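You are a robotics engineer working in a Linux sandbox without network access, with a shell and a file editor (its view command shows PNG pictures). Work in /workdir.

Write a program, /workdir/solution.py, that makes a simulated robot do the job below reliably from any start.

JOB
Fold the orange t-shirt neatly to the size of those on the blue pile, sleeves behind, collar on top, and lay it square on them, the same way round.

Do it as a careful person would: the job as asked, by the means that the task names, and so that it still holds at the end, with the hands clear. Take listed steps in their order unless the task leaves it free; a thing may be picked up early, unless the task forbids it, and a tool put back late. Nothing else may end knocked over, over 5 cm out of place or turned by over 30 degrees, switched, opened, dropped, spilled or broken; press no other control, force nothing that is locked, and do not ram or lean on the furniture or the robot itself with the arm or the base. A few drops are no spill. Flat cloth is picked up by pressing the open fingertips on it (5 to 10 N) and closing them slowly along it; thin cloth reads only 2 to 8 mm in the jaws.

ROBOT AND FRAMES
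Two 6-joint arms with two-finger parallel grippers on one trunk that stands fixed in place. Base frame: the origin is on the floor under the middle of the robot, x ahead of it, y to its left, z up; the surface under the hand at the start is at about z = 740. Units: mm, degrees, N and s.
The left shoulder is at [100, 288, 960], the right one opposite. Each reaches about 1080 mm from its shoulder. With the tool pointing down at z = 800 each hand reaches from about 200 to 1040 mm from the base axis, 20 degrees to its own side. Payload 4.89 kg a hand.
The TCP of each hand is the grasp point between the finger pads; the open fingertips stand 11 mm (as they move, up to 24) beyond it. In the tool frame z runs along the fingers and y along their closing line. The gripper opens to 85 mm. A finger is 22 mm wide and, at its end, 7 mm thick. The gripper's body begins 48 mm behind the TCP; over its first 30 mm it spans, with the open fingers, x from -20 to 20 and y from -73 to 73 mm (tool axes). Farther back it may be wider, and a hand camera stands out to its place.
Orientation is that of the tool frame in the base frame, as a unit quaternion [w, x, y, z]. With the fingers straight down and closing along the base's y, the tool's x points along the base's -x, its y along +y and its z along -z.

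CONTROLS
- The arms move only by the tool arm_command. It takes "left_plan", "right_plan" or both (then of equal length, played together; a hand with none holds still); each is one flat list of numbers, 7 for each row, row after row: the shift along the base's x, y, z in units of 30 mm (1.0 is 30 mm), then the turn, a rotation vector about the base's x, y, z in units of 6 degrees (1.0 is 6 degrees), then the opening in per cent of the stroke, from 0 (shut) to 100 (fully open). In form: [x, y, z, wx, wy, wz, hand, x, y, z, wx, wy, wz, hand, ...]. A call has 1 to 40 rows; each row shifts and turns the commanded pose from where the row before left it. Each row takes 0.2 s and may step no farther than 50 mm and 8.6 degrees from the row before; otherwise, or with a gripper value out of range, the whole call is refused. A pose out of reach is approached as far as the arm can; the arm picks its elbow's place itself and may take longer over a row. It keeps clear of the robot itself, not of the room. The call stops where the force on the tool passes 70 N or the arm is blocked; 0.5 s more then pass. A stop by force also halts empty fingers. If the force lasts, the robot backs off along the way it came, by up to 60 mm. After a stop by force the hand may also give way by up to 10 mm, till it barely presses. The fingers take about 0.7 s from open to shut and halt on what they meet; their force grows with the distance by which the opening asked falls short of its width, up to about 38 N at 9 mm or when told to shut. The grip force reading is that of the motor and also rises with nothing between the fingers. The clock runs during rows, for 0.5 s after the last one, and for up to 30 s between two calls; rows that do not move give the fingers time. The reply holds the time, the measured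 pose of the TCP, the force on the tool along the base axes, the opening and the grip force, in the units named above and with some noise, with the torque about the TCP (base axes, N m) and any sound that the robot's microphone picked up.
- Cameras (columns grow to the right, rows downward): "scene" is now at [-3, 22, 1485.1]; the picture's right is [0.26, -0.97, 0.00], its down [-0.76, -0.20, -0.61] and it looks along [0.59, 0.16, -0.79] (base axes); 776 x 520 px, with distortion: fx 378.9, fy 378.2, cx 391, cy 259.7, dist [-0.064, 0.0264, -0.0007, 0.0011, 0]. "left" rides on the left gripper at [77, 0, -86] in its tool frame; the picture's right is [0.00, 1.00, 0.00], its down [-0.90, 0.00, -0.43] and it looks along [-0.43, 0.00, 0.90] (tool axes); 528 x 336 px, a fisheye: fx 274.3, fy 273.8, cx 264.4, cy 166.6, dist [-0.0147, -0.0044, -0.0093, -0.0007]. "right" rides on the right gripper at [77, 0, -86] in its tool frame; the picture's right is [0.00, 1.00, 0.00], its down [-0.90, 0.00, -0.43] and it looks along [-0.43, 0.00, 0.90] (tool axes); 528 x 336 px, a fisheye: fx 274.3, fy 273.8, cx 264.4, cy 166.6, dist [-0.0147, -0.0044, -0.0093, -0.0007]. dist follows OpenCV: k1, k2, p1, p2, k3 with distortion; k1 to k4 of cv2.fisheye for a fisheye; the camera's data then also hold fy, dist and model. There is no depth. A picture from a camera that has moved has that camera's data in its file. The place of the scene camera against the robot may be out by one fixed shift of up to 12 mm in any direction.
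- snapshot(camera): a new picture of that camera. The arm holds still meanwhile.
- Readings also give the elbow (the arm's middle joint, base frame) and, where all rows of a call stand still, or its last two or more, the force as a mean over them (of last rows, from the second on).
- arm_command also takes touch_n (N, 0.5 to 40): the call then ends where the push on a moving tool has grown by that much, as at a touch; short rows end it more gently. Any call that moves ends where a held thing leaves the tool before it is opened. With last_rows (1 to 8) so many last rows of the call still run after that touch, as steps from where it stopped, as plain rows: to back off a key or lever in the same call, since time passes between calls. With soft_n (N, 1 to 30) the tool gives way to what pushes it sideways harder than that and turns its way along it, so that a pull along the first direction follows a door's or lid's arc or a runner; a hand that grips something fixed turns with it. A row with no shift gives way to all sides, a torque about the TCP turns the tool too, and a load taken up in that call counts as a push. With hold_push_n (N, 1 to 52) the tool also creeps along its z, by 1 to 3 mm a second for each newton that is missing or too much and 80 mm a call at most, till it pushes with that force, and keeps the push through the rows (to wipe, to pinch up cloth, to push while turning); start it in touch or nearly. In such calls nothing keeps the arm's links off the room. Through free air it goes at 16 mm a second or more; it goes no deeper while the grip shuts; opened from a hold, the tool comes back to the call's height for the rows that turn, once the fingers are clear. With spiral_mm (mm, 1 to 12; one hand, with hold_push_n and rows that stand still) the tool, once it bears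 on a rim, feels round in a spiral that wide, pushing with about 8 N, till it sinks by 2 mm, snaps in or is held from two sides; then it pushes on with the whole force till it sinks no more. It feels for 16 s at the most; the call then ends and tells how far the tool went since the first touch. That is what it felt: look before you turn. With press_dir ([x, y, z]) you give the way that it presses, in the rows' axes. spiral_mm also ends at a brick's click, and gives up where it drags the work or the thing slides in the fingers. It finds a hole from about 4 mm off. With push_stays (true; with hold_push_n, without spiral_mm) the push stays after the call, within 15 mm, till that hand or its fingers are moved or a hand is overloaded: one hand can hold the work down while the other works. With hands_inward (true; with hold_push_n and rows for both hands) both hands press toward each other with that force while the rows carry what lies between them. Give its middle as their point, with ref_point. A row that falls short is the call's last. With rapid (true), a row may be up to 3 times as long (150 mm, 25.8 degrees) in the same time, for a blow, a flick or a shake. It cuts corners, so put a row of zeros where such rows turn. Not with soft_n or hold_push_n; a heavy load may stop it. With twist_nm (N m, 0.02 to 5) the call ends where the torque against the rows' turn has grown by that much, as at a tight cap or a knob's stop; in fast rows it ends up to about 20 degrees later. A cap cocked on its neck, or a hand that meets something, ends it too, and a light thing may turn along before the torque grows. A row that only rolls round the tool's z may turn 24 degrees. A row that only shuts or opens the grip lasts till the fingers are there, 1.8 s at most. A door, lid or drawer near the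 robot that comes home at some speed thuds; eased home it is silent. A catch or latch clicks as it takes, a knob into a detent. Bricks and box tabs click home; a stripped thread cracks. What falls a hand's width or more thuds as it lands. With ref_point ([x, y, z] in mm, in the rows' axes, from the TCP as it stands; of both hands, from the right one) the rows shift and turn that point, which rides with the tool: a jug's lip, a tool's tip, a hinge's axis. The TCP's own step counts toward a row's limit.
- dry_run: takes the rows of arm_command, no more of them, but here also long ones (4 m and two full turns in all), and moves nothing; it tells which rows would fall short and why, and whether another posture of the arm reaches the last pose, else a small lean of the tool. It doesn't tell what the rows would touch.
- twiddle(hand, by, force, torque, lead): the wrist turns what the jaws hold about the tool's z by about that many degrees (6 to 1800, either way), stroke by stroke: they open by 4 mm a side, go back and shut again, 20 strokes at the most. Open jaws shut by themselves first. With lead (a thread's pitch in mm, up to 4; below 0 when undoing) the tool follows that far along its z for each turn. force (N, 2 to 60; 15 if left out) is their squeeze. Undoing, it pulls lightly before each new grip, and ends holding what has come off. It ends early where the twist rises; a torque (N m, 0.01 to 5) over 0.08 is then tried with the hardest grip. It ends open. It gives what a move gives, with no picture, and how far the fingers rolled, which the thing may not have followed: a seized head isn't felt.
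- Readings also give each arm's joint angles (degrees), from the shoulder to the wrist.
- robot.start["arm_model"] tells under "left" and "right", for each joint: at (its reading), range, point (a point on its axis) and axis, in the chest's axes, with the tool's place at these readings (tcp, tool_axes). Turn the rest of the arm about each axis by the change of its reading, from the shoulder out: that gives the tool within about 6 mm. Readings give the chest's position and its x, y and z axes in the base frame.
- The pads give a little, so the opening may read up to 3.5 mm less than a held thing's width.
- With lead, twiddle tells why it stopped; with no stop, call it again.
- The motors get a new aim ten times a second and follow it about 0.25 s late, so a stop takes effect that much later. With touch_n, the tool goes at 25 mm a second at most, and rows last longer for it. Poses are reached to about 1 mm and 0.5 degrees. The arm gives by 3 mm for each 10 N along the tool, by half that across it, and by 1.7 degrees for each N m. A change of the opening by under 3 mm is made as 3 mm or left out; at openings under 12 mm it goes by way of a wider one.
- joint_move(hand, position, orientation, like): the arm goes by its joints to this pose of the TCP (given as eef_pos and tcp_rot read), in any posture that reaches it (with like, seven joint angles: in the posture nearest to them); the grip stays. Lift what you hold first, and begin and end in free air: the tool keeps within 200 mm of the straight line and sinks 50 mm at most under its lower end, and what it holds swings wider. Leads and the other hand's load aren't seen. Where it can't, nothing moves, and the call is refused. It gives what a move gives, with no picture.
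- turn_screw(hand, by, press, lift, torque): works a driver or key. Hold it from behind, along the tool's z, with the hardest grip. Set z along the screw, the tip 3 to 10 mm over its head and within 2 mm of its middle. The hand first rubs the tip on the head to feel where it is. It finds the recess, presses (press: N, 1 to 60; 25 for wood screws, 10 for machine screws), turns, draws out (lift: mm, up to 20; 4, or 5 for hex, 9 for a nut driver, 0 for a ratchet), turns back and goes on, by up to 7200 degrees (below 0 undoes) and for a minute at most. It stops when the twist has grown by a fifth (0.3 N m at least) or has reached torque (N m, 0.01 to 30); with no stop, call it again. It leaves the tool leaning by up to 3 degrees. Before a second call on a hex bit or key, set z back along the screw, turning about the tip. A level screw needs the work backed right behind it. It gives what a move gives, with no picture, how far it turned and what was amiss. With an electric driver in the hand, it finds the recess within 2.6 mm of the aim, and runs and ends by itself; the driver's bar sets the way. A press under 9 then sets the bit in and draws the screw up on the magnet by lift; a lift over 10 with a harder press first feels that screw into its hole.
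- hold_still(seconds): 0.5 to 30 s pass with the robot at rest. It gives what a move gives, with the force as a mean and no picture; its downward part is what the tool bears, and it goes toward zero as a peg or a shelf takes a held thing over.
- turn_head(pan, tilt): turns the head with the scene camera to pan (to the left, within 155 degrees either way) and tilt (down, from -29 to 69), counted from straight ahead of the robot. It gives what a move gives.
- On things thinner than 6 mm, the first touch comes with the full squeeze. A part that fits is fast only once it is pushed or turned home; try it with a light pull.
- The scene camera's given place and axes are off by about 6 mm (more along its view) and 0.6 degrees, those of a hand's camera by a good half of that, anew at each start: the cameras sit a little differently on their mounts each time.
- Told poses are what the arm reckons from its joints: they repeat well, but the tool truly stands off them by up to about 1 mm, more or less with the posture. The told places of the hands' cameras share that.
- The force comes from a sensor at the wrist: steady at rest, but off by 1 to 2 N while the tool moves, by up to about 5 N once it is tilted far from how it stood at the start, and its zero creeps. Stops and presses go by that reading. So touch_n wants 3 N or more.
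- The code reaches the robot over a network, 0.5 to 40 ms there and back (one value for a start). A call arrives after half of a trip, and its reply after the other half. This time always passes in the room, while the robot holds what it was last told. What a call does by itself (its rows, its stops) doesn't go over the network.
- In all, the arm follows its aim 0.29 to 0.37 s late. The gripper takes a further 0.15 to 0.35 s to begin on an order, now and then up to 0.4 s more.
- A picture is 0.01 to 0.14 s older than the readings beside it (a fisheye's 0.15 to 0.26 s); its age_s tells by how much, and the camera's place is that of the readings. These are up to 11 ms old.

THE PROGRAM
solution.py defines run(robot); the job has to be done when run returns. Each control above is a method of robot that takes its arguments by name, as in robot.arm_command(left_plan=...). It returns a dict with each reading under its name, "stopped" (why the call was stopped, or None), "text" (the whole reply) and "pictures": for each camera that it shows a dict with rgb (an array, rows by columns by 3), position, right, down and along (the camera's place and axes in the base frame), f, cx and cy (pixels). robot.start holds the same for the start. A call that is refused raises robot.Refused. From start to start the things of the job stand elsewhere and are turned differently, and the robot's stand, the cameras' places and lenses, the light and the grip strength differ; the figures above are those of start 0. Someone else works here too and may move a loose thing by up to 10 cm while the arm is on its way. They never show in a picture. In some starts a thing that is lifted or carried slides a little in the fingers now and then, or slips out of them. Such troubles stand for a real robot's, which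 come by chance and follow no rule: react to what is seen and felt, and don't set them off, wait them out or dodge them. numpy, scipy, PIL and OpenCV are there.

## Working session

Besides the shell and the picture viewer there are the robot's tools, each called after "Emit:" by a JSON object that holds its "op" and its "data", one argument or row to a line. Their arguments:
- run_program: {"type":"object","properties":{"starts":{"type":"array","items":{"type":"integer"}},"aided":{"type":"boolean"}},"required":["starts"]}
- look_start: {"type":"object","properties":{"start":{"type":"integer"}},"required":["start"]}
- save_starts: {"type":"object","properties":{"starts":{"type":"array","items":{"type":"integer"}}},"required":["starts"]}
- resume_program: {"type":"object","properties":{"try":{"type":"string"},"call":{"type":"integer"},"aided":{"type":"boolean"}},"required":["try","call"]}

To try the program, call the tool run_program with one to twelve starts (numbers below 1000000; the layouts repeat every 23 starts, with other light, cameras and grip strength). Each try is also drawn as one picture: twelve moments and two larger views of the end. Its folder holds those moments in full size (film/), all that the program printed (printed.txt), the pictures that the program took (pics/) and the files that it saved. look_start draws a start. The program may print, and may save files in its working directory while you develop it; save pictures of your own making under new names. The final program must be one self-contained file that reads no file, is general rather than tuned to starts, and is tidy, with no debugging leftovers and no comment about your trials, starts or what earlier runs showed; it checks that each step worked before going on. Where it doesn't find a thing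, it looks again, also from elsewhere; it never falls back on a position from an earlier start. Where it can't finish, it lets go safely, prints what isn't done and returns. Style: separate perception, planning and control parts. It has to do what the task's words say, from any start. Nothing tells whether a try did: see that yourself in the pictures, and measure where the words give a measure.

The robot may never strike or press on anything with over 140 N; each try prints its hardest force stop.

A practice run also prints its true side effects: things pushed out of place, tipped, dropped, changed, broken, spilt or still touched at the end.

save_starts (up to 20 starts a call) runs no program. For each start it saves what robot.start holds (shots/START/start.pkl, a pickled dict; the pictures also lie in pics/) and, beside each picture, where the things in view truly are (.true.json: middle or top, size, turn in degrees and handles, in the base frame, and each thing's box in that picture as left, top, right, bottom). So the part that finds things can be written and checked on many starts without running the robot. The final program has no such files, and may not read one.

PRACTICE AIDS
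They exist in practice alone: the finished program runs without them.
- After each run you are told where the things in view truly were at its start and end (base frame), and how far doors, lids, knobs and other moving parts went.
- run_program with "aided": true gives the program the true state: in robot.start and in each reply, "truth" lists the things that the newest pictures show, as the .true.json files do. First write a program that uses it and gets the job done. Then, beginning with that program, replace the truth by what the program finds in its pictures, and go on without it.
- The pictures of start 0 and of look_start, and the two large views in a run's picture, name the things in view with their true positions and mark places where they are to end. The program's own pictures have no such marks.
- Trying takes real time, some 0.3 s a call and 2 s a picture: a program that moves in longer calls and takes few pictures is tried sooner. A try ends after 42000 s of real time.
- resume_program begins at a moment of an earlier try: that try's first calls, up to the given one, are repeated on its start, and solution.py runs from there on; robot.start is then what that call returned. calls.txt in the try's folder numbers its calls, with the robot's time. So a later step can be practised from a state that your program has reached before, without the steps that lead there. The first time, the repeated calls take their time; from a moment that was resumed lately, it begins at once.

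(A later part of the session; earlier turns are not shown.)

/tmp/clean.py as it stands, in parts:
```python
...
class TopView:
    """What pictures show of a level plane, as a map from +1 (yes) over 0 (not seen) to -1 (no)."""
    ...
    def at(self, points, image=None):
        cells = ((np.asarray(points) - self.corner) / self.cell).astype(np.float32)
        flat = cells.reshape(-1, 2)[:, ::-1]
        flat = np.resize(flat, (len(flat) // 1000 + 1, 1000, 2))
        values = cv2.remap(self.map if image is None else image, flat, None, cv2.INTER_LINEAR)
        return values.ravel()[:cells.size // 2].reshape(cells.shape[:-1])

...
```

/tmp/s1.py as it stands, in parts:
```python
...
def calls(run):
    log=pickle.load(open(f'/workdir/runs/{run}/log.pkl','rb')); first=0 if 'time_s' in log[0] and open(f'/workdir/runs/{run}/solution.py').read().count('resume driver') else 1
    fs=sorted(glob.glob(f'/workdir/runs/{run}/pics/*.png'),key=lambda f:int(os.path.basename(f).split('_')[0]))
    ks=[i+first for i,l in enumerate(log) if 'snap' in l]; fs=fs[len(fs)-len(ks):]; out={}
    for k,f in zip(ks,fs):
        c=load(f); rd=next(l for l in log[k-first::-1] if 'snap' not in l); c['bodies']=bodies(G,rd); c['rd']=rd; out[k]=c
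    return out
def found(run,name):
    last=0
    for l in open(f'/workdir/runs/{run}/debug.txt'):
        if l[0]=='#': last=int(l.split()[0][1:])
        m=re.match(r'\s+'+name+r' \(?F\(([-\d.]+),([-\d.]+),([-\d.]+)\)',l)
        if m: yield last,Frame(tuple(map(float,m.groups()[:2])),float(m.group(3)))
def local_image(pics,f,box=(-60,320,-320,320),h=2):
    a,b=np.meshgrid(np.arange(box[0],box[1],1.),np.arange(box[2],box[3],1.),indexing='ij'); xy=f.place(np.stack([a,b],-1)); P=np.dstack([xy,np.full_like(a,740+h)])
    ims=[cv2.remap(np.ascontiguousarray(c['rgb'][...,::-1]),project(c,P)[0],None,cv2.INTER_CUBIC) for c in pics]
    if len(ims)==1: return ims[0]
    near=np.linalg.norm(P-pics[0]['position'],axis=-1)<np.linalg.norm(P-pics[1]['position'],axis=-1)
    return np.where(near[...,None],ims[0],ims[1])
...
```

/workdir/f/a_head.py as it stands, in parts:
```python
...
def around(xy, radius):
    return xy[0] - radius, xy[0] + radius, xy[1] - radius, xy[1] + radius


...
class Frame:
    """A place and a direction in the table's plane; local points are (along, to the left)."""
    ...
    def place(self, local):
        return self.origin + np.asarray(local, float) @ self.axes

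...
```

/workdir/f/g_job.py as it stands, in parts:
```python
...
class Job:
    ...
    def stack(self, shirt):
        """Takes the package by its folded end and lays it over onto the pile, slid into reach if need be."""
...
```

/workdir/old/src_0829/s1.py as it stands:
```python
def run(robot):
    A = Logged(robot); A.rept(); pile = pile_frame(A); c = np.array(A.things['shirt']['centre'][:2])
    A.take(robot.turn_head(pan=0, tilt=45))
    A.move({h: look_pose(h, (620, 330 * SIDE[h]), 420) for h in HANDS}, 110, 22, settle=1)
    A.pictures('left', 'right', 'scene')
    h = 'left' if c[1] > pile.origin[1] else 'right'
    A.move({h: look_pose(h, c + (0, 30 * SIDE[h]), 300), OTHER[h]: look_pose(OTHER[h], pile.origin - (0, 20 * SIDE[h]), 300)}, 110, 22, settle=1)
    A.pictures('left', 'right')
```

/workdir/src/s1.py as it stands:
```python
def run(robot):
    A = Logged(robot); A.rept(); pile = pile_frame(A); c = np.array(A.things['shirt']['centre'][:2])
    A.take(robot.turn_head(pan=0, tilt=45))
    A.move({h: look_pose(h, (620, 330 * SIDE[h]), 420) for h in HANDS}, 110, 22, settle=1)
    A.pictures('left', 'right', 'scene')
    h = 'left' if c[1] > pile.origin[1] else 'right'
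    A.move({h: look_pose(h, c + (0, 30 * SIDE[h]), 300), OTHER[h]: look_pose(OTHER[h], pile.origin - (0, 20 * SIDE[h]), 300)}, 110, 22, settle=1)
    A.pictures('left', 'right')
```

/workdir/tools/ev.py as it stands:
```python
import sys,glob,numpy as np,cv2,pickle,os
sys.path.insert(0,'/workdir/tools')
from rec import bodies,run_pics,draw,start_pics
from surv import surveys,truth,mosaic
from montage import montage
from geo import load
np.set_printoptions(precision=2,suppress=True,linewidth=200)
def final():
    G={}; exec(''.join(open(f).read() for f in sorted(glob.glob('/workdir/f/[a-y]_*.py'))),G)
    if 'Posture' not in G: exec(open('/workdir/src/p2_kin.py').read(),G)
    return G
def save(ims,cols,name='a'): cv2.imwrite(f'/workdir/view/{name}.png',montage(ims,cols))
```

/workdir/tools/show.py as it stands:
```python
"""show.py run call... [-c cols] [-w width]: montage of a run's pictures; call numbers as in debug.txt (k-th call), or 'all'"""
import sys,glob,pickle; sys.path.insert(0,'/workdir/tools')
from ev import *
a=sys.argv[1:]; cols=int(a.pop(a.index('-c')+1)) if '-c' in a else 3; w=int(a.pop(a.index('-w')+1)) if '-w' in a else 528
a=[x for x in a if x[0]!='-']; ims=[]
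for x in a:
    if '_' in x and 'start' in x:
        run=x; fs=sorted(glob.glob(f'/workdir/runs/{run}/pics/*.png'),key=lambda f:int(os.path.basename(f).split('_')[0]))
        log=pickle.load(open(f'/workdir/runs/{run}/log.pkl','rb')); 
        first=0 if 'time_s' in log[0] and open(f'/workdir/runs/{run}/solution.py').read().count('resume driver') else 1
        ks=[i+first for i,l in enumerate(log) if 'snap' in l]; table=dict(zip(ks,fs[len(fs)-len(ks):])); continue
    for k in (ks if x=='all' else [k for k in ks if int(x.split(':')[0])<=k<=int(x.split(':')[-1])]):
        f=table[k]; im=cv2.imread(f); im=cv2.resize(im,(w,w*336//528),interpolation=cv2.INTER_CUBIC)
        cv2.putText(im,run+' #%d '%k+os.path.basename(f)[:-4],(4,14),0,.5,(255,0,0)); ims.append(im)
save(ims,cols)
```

```bash
cd /workdir; for r in 026_start70 026_start65; do echo == $r; grep -v '^#' runs/$r/debug.txt | cut -c1-170; done; cd /tmp; python3 s1.py 026_start70 026_start65
```

```text
== 026_start70
      truth [[640,142,742],[712,103,745],[719,46,741],[653,213,741]] neck [821.0, 122.0, 749.0] top 828.0
      find_table (448,1.55e+03,-698,872)
      find_pile [657.4,-147.5]
      seam_depth -0.00879
      seam_depth 0.0612
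      measure_pile F(661,-142,197.6)
      aim [635.4,212.7] [1.9,-10.3]
      truth [[642,380,742],[480,289,741],[588,215,741],[591,601,748]] neck [601.0, 350.0, 757.0] top 783.0
      truth [[642,380,742],[480,289,741],[588,215,741],[591,601,749]] neck [601.0, 350.0, 757.0] top 783.0
      aim [593.4,206.9] [-0.0,8.6]
      truth [[745,527,742],[792,203,743],[452,82,750],[483,488,744]] neck [461.0, 231.0, 750.0] top 771.0
      find_skirt (F(320,269,370.5),0.709)
      find_sleeves {l:([478.6,498.5],[0.0,1.0]),r:([478.1,61.8],[-0.0,-1.0])}
      aim [478.1,78.8] [-10.9,12.8]
      truth [[556,494,742],[516,148,750],[822,53,745],[821,475,743]] neck [848.0, 213.0, 753.0] top 778.0
      find_skirt (F(998,265,174.0),0.794)
      aim [564.3,476.4] [4.6,5.5]
      aim [529.7,149.3] [3.3,2.7]
      folding_place F(538,321,-20.0)
      truth [[781,421,891],[666,89,908],[570,68,744],[720,519,748]] neck [541.0, 313.0, 742.0] top 908.0
      find_collar (F(523,293,-16.8),0.697)
      seam_depth -0.0151
      truth [[589,456,744],[499,120,754],[565,65,746],[721,518,749]] neck [538.0, 314.0, 742.0] top 770.0
      find_halved (F(537,306,-19.1),0.815)
      find_cuff ([767.7,483.1],[0.7,0.7])
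      find_cuff ([589.6,46.3],[0.2,-1.0])
      aim [761.7,477.2] [-2.9,-2.8]
      aim [587.9,54.6] [-0.6,2.9]
      truth [[567,381,746],[547,218,757],[664,315,765],[623,217,758]] neck [544.0, 302.0, 742.0] top 791.0
      measure_pile F(661,-143,197.0)
      stacking_place F(661,-143,197.0)
      extent (F(656,262,-19.1),[239.8,185.3])
>>> Setback: the folded shirt measures 240 by 185 mm.
      find_pile [657.8,-148.9]
      aim [578.9,374.3] [-0.1,-7.1]
      truth [[586,625,763],[592,467,741],[503,127,751],[520,245,759]] neck [628.0, 157.0, 760.0] top 778.0
      aim [551.4,129.0] [-19.3,1.3]
      truth [[477,556,758],[633,359,741],[461,33,747],[811,377,747]] neck [694.0, 119.0, 742.0] top 769.0
      find_skirt (F(318,333,345.9),0.523)
      find_sleeves {l:([817.7,382.1],[0.8,0.6]),r:([477.5,19.0],[-0.0,-1.0])}
      truth [[484,563,751],[633,359,741],[461,33,747],[811,377,746]] neck [694.0, 119.0, 742.0] top 765.0
      aim [803.7,372.5] [-8.1,3.2]
      aim [477.5,36.0] [11.1,8.4]
      truth [[480,442,745],[466,93,751],[806,19,748],[840,495,741]] neck [786.0, 224.0, 742.0] top 771.0
      find_skirt (F(939,248,178.6),0.782)
      aim [489.3,423.2] [0.2,7.0]
      aim [481.2,94.3] [3.1,3.9]
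      folding_place F(538,319,-20.0)
      truth [[782,414,896],[656,79,905],[552,95,757],[685,501,747]] neck [531.0, 292.0, 742.0] top 908.0
      find_collar (F(516,294,-16.4),0.715)
      seam_depth -0.00603
      truth [[586,455,744],[490,122,750],[546,96,754],[684,501,746]] neck [530.0, 292.0, 742.0] top 766.0
      find_halved (F(528,292,-17.7),0.76)
      find_cuff ([751.3,464.8],[0.6,0.8])
      find_cuff None
>>> Setback: the halved shirt does not lie flat.
>>> cut
== 026_start65
      truth [[777,201,742],[822,132,745],[801,79,741],[822,258,741]] neck [926.0, 97.0, 749.0] top 828.0
      find_table (642,1.48e+03,-662,768)
      find_pile [830.2,-277.8]
      seam_depth -0.00518
      seam_depth 0.0579
      measure_pile F(833,-280,178.1)
      aim [811.4,266.4] [-6.5,-6.1]
      truth [[841,166,768],[685,80,748],[774,16,744],[787,429,747]] neck [810.0, 183.0, 777.0] top 789.0
      aim [793.2,34.4] [-11.6,2.2]
      truth [[934,372,753],[998,35,747],[664,-124,756],[686,344,750]] neck [756.0, 100.0, 746.0] top 776.0
      find_skirt (F(512,115,370.5),0.609)
      find_sleeves {l:([672.9,352.1],[0.0,1.0]),r:([672.6,-117.9],[-0.0,-1.0])}
      aim [672.6,-100.9] [-2.8,2.7]
      truth [[729,344,742],[694,-3,751],[1039,-137,746],[1000,337,743]] neck [956.0, 84.0, 742.0] top 767.0
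      find_skirt (F(1177,123,174.2),0.688)
      aim [741.5,333.0] [-0.1,-1.0]
      aim [708.2,5.7] [0.9,-1.1]
      folding_place F(672,117,0.0)
      truth [[867,291,893],[867,-61,900],[745,-44,753],[790,356,748]] neck [687.0, 107.0, 742.0] top 908.0
      truth [[867,291,893],[867,-61,900],[745,-44,753],[790,356,748]] neck [687.0, 107.0, 742.0] top 909.0
      find_collar (F(678,111,-0.6),0.781)
      seam_depth -0.00117
      truth [[700,289,743],[703,-58,747],[742,-45,749],[789,358,748]] neck [684.0, 107.0, 742.0] top 769.0
      find_halved (F(687,120,0.4),0.676)
      find_cuff ([845.3,349.4],[0.3,0.9])
      find_cuff None
>>> Setback: the halved shirt does not lie flat.
      find_pile [829.2,-277.0]
      aim [798.4,345.1] [1.8,0.9]
      truth [[715,130,742],[874,-55,742],[807,-35,742],[783,464,758]] neck [698.0, 193.0, 743.0] top 784.0
      truth [[715,130,742],[874,-55,742],[807,-35,742],[783,464,758]] neck [698.0, 193.0, 743.0] top 785.0
      aim [868.5,-33.2] [5.0,-3.4]
      truth [[844,83,742],[665,-140,742],[994,3,741],[673,412,751]] neck [900.0, 275.0, 742.0] top 780.0
      find_skirt (F(508,76,371.9),0.422)
      find_sleeves {l:([672.9,394.7],[0.0,1.0]),r:([995.0,-1.6],[0.7,-0.7])}
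      aim [982.5,9.9] [-1.1,0.7]
      truth [[688,293,748],[651,-32,751],[1027,-145,751],[1022,381,744]] neck [927.0, 114.0, 742.0] top 766.0
      find_skirt (F(1135,93,174.3),0.765)
      aim [699.5,301.7] [0.5,-5.1]
      aim [666.7,-25.6] [0.0,0.0]
      folding_place F(672,117,0.0)
      truth [[867,285,898],[867,-55,904],[765,-102,777],[772,365,748]] neck [688.0, 103.0, 742.0] top 914.0
      find_collar (F(676,105,1.6),0.786)
      seam_depth -0.00758
      truth [[694,269,749],[703,-62,752],[764,-102,777],[772,366,748]] neck [687.0, 103.0, 742.0] top 777.0
      find_halved (F(686,113,0.1),0.683)
      find_cuff ([845.9,339.1],[0.4,0.9])
      find_cuff ([806.5,-102.2],[0.4,-0.9])
      aim [842.7,331.2] [-2.2,-5.6]
      aim [802.8,-94.5] [-1.3,2.7]
      truth [[702,188,753],[708,60,753],[789,181,785],[782,82,758]] neck [692.0, 95.0, 742.0] top 787.0
      measure_pile F(833,-280,177.9)
      stacking_place F(776,-218,177.9)
      measure_pile F(761,-219,180.6)
      extent (F(811,120,0.1),[243.3,204.3])
      aim [921.1,200.8] [0.0,0.0]
      aim [921.3,40.5] [-1.0,5.0]
      truth [[915,-186,834],[915,-275,824],[872,-280,873],[916,-251,914]] neck [927.0, -238.0, 805.0] top 1059.0
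      truth [[925,-186,834],[923,-274,824],[879,-279,871],[922,-250,915]] neck [942.0, -238.0, 806.0] top 1059.0
      truth [[844,-185,790],[855,-265,794],[784,-295,789],[787,-230,794]] neck [874.0, -234.0, 788.0] top 825.0
      extent (F(765,-229,180.6),[227.2,189.8])
      extent (F(767,-219,180.6),[233.0,215.2])
      measure_stack ([238.2,189.5],22.4,11.8)
>>> The shirt measures 238 by 190 mm and lies within 22 mm of the pile's edges.
>>> pat [ 0.1 -0.2  0.6]
>>> pat [ 0.1 -0.7  0.5]
>>> pat [ 0.5 -0.2  0.6]
>>> pat [ 0.3 -0.3  1. ]
>>> pat [ 0.5 -0.2  0.7]
>>> pat [0.3 0.2 0.6]
      truth [[844,-186,786],[855,-260,789],[784,-295,786],[788,-228,791]] neck [879.0, -233.0, 784.0] top 816.0
>>> near False [ 270.92503098  170.66560478 1217.12073948]
>>> Setback: the shirt does not lie square on the pile.
>>> cut
026_start70 53 [210 229 234 240 224 202 182][188 216 256 264 254 242 233]
026_start70 126 [193 221 212 202 194 185 179][179 216 254 245 239 232 225]
026_start65 53 [205 213 206 198 192 186 180][188 222 242 242 241 227 221]
026_start65 107 [191 213 228 213 208 199 189][196 237 268 248 236 225 220]
```

View /workdir/view/a.png

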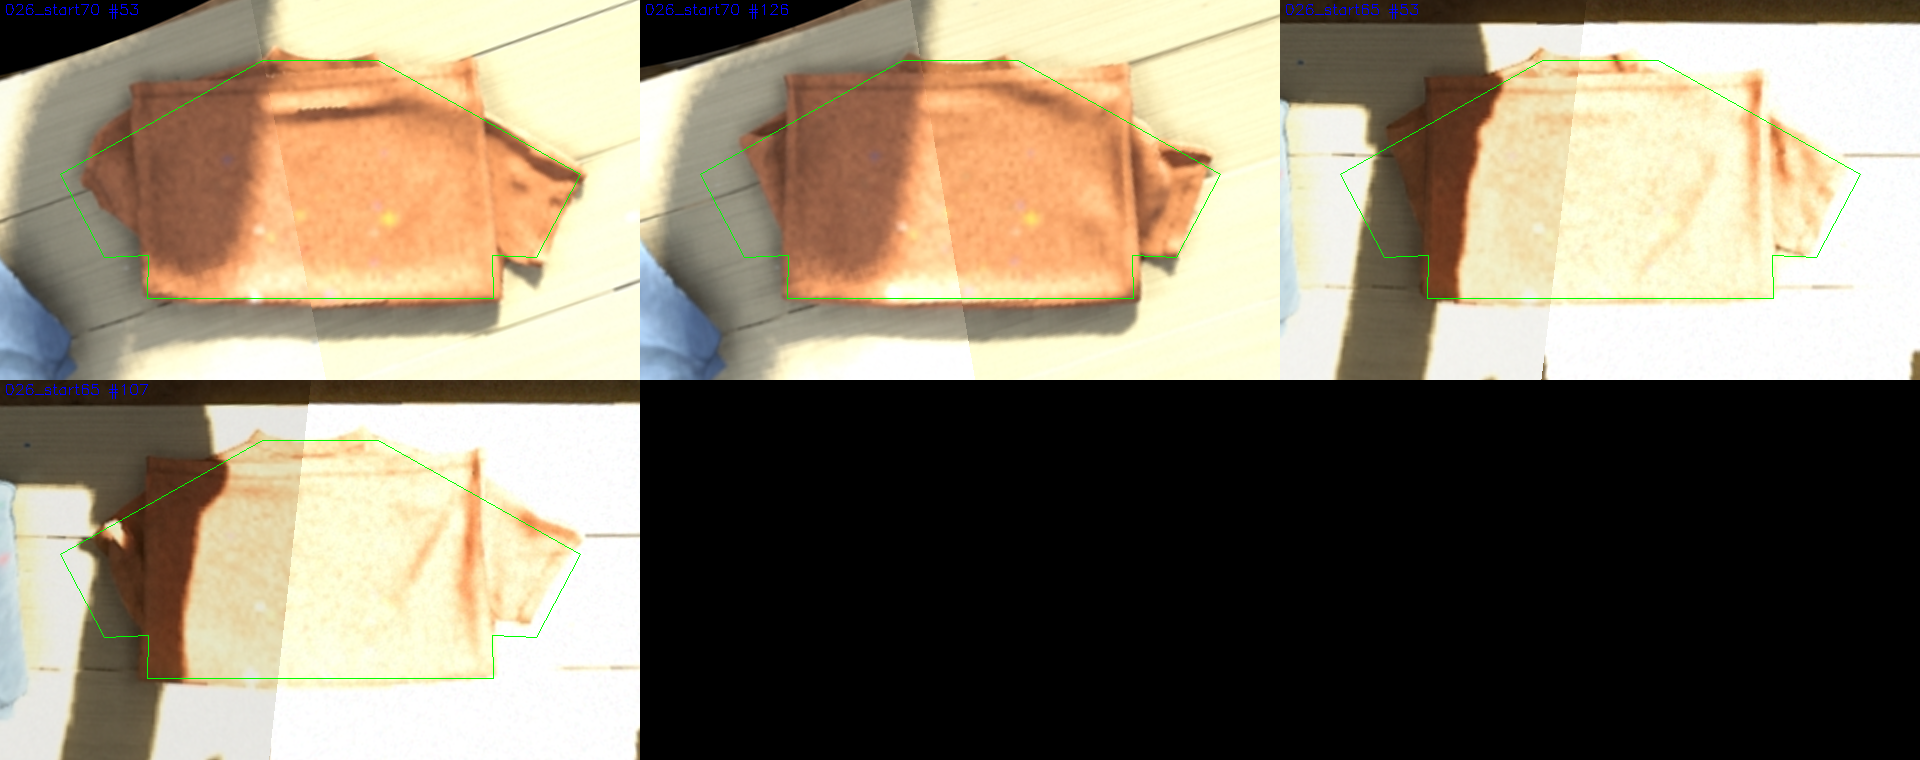

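```bash
cd /workdir && python3 tools/show.py 026_start70 49:51 56:58 70:72 026_start65 103:105 110:112 136:170 -c 4 -w 470; sed -n '/^#56/,/^#70/p' runs/026_start70/debug.txt | cut -c1-190;  sed -n '/^#110/,/^#125/p' runs/026_start65/debug.txt | cut -c1-190
```

```text
#56 take_cuffs/pinch t87.3 W1728  | [762,477,822] y-46 l0 F[-0.4,-0.1,0.0] w31.2 | [588,55,822] y12 l0 F[-0.3,0.3,0.0] w31.2
      aim [761.7,477.2] [-2.9,-2.8]
      aim [587.9,54.6] [-0.6,2.9]
#59 take_cuffs/pinch t89.1 W1741  | [758,475,743] y-46 l0 F[0.1,0.1,2.3] w31.2 | [587,58,743] y12 l0 F[-0.6,-0.8,3.1] w31.2
#60 take_cuffs/pinch t90.5 W1773  | [758,474,743] y-46 l0 F[-1.3,-1.1,5.7] w3.6 | [588,59,743] y12 l0 F[-0.6,2.2,5.8] w3.2
#61 take_cuffs t91.4 W1794  | [759,475,749] y-46 l0 F[-0.2,-0.7,-0.1] w3.6 | [587,58,749] y12 l0 F[0.1,0.9,-0.7] w3.2
#62 take_cuffs/tauten t92.2 W1818  | [759,475,749] y-46 l0 F[-0.3,-1.3,-0.3] w3.6 | [582,40,749] y12 l0 F[0.1,1.8,0.3] w3.2
#63 fold_sides t94.5 W1880  | [665,227,756] y8 l0 F[-0.1,0.0,0.0] w3.6 | [582,40,749] y12 l0 F[-0.2,0.7,-0.6] w3.2
#64 fold_sides/release t96.8 W1932  | [672,176,866] y8 l0 F[0.0,-0.1,-0.4] w24.4 | [582,40,749] y12 l0 F[-0.4,0.5,-0.3] w3.2
#65 fold_sides t99.3 W1983  | [797,660,1043] y-0 l8 F[-0.3,-0.3,-0.1] w85.2 | [582,40,749] y12 l0 F[-0.1,0.7,-0.2] w3.2
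#66 fold_sides t102.4 W2056  | [797,660,1043] y-0 l8 F[-0.7,-0.6,0.3] w85.2 | [663,300,765] y-50 l12 F[-0.4,0.0,-0.3] w2.8
#67 fold_sides/release t104.6 W2107  | [797,660,1043] y-0 l8 F[-0.5,-0.4,0.3] w85.2 | [703,332,875] y-50 l27 F[-0.4,1.0,-1.9] w24.0
#68 measure_pile/look t106.6 W2117  | [797,660,1044] y-0 l8 F[-0.5,-0.5,-0.2] w85.2 | [696,-142,1036] y0 l13 F[-0.6,0.0,1.7] w85.2
      truth [[567,381,746],[547,218,757],[664,315,765],[623,217,758]] neck [544.0, 302.0, 742.0] top 791.0
      measure_pile F(661,-143,197.0)
      stacking_place F(661,-143,197.0)
#70 stack t109.3 W2124  | [695,266,1035] y0 l13 F[-0.7,-0.4,0.1] w85.2 | [696,-143,1036] y0 l13 F[-0.1,-0.9,1.4] w85.2
#110 take_cuffs/pinch t165.2 W2900  | [843,332,822] y-22 l0 F[-0.2,-0.7,0.8] w30.8 | [803,-94,822] y26 l0 F[0.2,-0.2,-0.2] w30.8
      aim [842.7,331.2] [-2.2,-5.6]
      aim [802.8,-94.5] [-1.3,2.7]
#113 take_cuffs/pinch t167.0 W2920  | [840,325,743] y-22 l0 F[0.1,-0.1,1.1] w30.8 | [803,-92,744] y26 l0 F[-0.3,-0.6,4.4] w30.8
#114 take_cuffs/pinch t168.5 W2955  | [840,325,743] y-22 l0 F[-0.4,-0.5,3.9] w2.7 | [802,-91,745] y26 l0 F[-0.5,0.6,7.9] w5.1
#115 take_cuffs t169.3 W2977  | [840,326,748] y-21 l0 F[-0.7,-1.0,-0.6] w2.7 | [802,-92,749] y26 l0 F[0.0,-0.1,0.0] w4.7
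#116 take_cuffs/tauten t170.2 W2998  | [840,328,748] y-21 l0 F[-0.9,-0.4,-0.1] w2.7 | [802,-102,749] y26 l0 F[0.1,-0.1,0.2] w4.7
#117 take_cuffs/tauten t171.0 W3018  | [840,331,748] y-21 l0 F[-0.7,-1.7,0.3] w2.7 | [802,-111,749] y26 l0 F[0.3,1.2,-0.3] w4.7
#118 fold_sides t173.0 W3065  | [835,96,757] y22 l0 F[0.3,0.6,0.0] w2.7 | [802,-112,749] y26 l0 F[0.2,0.1,0.0] w4.7
#119 fold_sides/release t175.3 W3115  | [855,49,866] y22 l0 F[0.1,-0.4,0.0] w24.2 | [802,-111,749] y26 l0 F[0.0,-0.1,-0.1] w4.7
#120 fold_sides t177.2 W3158  | [808,538,1043] y0 l7 F[-0.7,0.0,0.3] w85.0 | [802,-112,749] y26 l0 F[0.2,-0.8,-0.5] w4.7
#121 fold_sides t180.1 W3224  | [809,537,1043] y0 l7 F[-0.8,-0.3,0.3] w85.0 | [796,137,765] y-25 l25 F[-1.3,-0.8,-0.4] w4.7
#122 fold_sides/release t182.3 W3269  | [809,537,1042] y0 l7 F[-0.6,-0.3,0.5] w85.0 | [818,184,874] y-25 l35 F[-0.7,-0.4,-1.2] w23.8
#123 measure_pile/look t184.3 W3280  | [809,538,1042] y0 l7 F[0.4,-0.1,0.0] w85.0 | [826,-288,1045] y0 l5 F[0.3,-0.1,-0.7] w85.0
      truth [[702,188,753],[708,60,753],[789,181,785],[782,82,758]] neck [692.0, 95.0, 742.0] top 787.0
      measure_pile F(833,-280,177.9)
      stacking_place F(776,-218,177.9)
#125 stack/slide_pile t187.2 W3287  | [520,450,1060] y-0 l0 F[-0.3,-0.6,0.1] w85.0 | [994,-286,896] y-2 l17 F[-0.4,-0.1,-0.9] w85.0
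```

View /workdir/view/a.png

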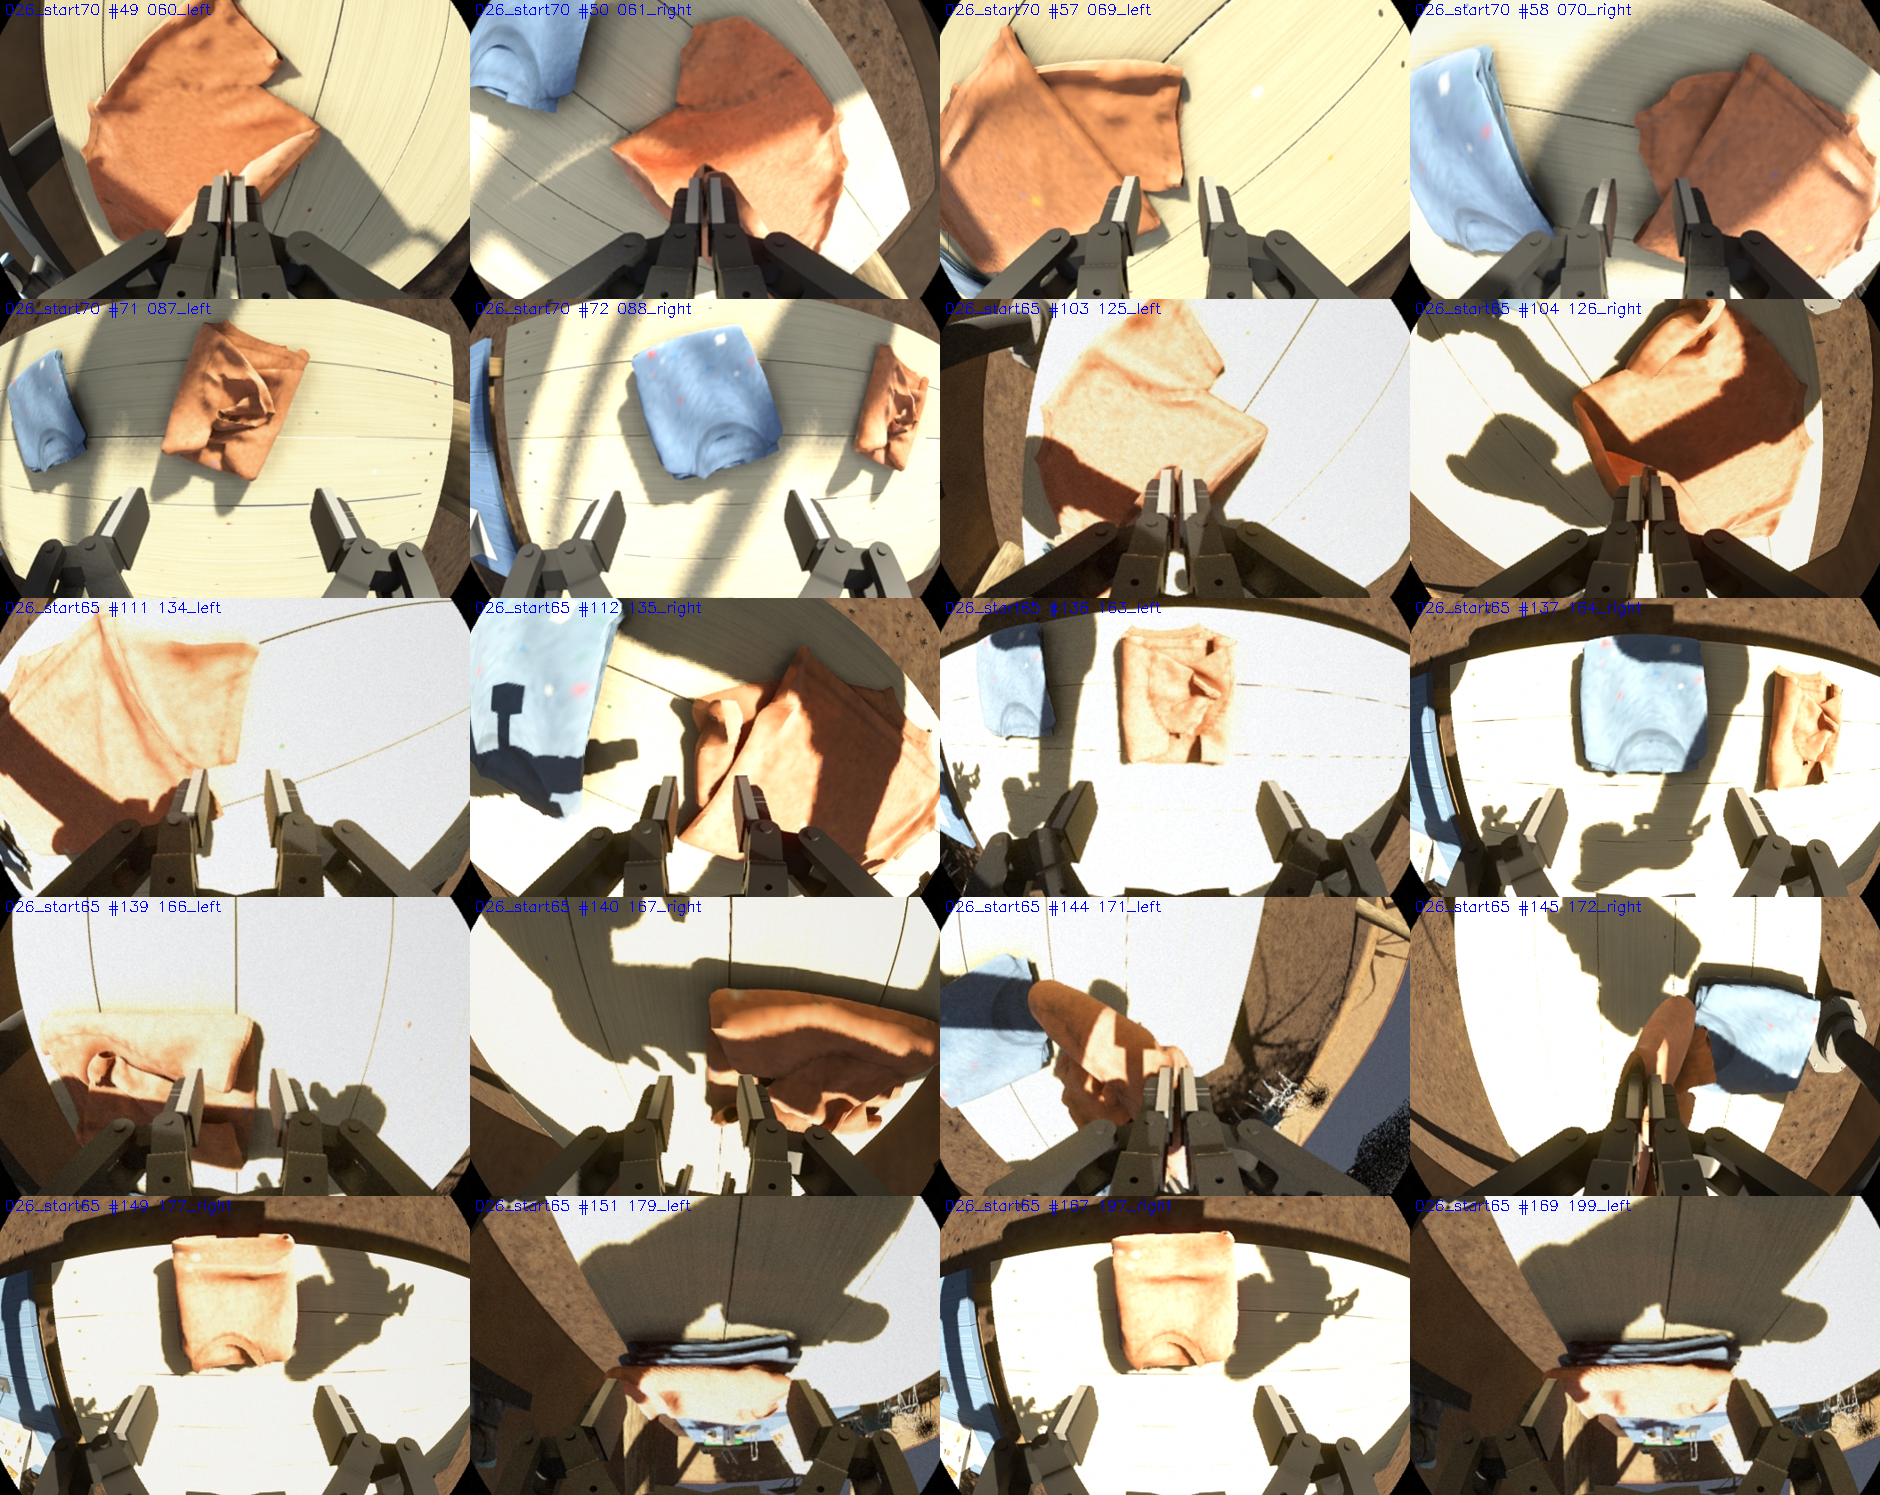

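```bash
cd /tmp && cat > /tmp/s5.py <<'EOF'
from s1 import *
run='026_start65'; C=calls(run); pile=list(found(run,'measure_pile'))[-1][1]; T=(642,1480,-662,768); ims=[]
for k,f,h in ((149,pile,55),(167,pile,55),(136,Frame((811,120),0),10)):
    im=local_image([C[k]],f,(-170,170,-160,160),h); im=cv2.resize(im,None,fx=1.9,fy=1.9,interpolation=cv2.INTER_CUBIC)
    im2=(255*(im/255.)**4).astype(np.uint8)
    v=TopView([C[k]],around(f.origin,350),T,orange,h-5); a,b=np.meshgrid(np.arange(-170,170,1/1.9),np.arange(-160,160,1/1.9),indexing='ij'); m=v.at(f.place(np.stack([a,b],-1)))
    cs,_=cv2.findContours((m>.1).astype(np.uint8),cv2.RETR_LIST,cv2.CHAIN_APPROX_NONE); cv2.drawContours(im2,cs,-1,(0,200,0),1)
    for i in (im,im2): cv2.rectangle(i,(int(1.9*(160-107.5)),int(1.9*(170-122))),(int(1.9*(160+107.5)),int(1.9*(170+122))),(255,0,0),1)
    ims.append(np.vstack([im,im2]))
cv2.imwrite('/workdir/view/a.png',np.hstack(ims))
EOF
python3 s5.py; sed -n '/^#138/,/^#150/p' /workdir/runs/026_start65/debug.txt | cut -c1-190
```

```text
#138 stack/pinch t207.0 W3339  | [921,202,825] y-90 l4 F[-0.7,0.0,-1.0] w35.9 | [921,41,830] y90 l20 F[0.3,-0.7,-0.8] w35.5
      aim [921.1,200.8] [0.0,0.0]
      aim [921.3,40.5] [-1.0,5.0]
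#141 stack/pinch t208.8 W3364  | [921,200,747] y-90 l4 F[-0.4,-0.6,3.0] w36.3 | [921,45,754] y90 l20 F[0.0,-0.3,5.1] w35.9
#142 stack/pinch t210.3 W3405  | [921,200,748] y-90 l4 F[-2.3,0.7,7.8] w4.3 | [920,45,752] y90 l20 F[-1.6,-0.7,5.5] w3.1
#143 stack t214.1 W3486  | [914,-132,1042] y-89 l42 F[-0.4,-0.5,-2.1] w3.5 | [917,-305,1042] y91 l9 F[0.0,0.6,-0.6] w2.7
      truth [[915,-186,834],[915,-275,824],[872,-280,873],[916,-251,914]] neck [927.0, -238.0, 805.0] top 1059.0
      truth [[925,-186,834],[923,-274,824],[879,-279,871],[922,-250,915]] neck [942.0, -238.0, 806.0] top 1059.0
#146 stack t217.8 W3567  | [655,-134,796] y-89 l36 F[1.5,-0.8,0.6] w3.5 | [656,-306,796] y91 l36 F[-0.4,0.7,-1.0] w2.7
#147 stack/release t220.5 W3623  | [613,-134,905] y-89 l36 F[0.9,0.2,-1.3] w23.8 | [614,-307,905] y91 l36 F[-1.0,0.0,-1.1] w24.2
#148 inspect2/inspect t224.1 W3630  | [520,450,1060] y-0 l0 F[-0.5,0.1,-0.4] w23.8 | [776,-225,1080] y0 l9 F[0.7,0.0,-0.4] w84.6
      truth [[844,-185,790],[855,-265,794],[784,-295,789],[787,-230,794]] neck [874.0, -234.0, 788.0] top 825.0
      extent (F(765,-229,180.6),[227.2,189.8])
      extent (F(767,-219,180.6),[233.0,215.2])
      measure_stack ([238.2,189.5],22.4,11.8)
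>>> The shirt measures 238 by 190 mm and lies within 22 mm of the pile's edges.
#150 sideview/sideview t227.8 W3640  | [761,-5,840] y-90 l38 F[-2.1,-1.4,0.2] w85.0 | [520,-450,1060] y-0 l0 F[0.4,-0.1,-0.1] w84.6
```

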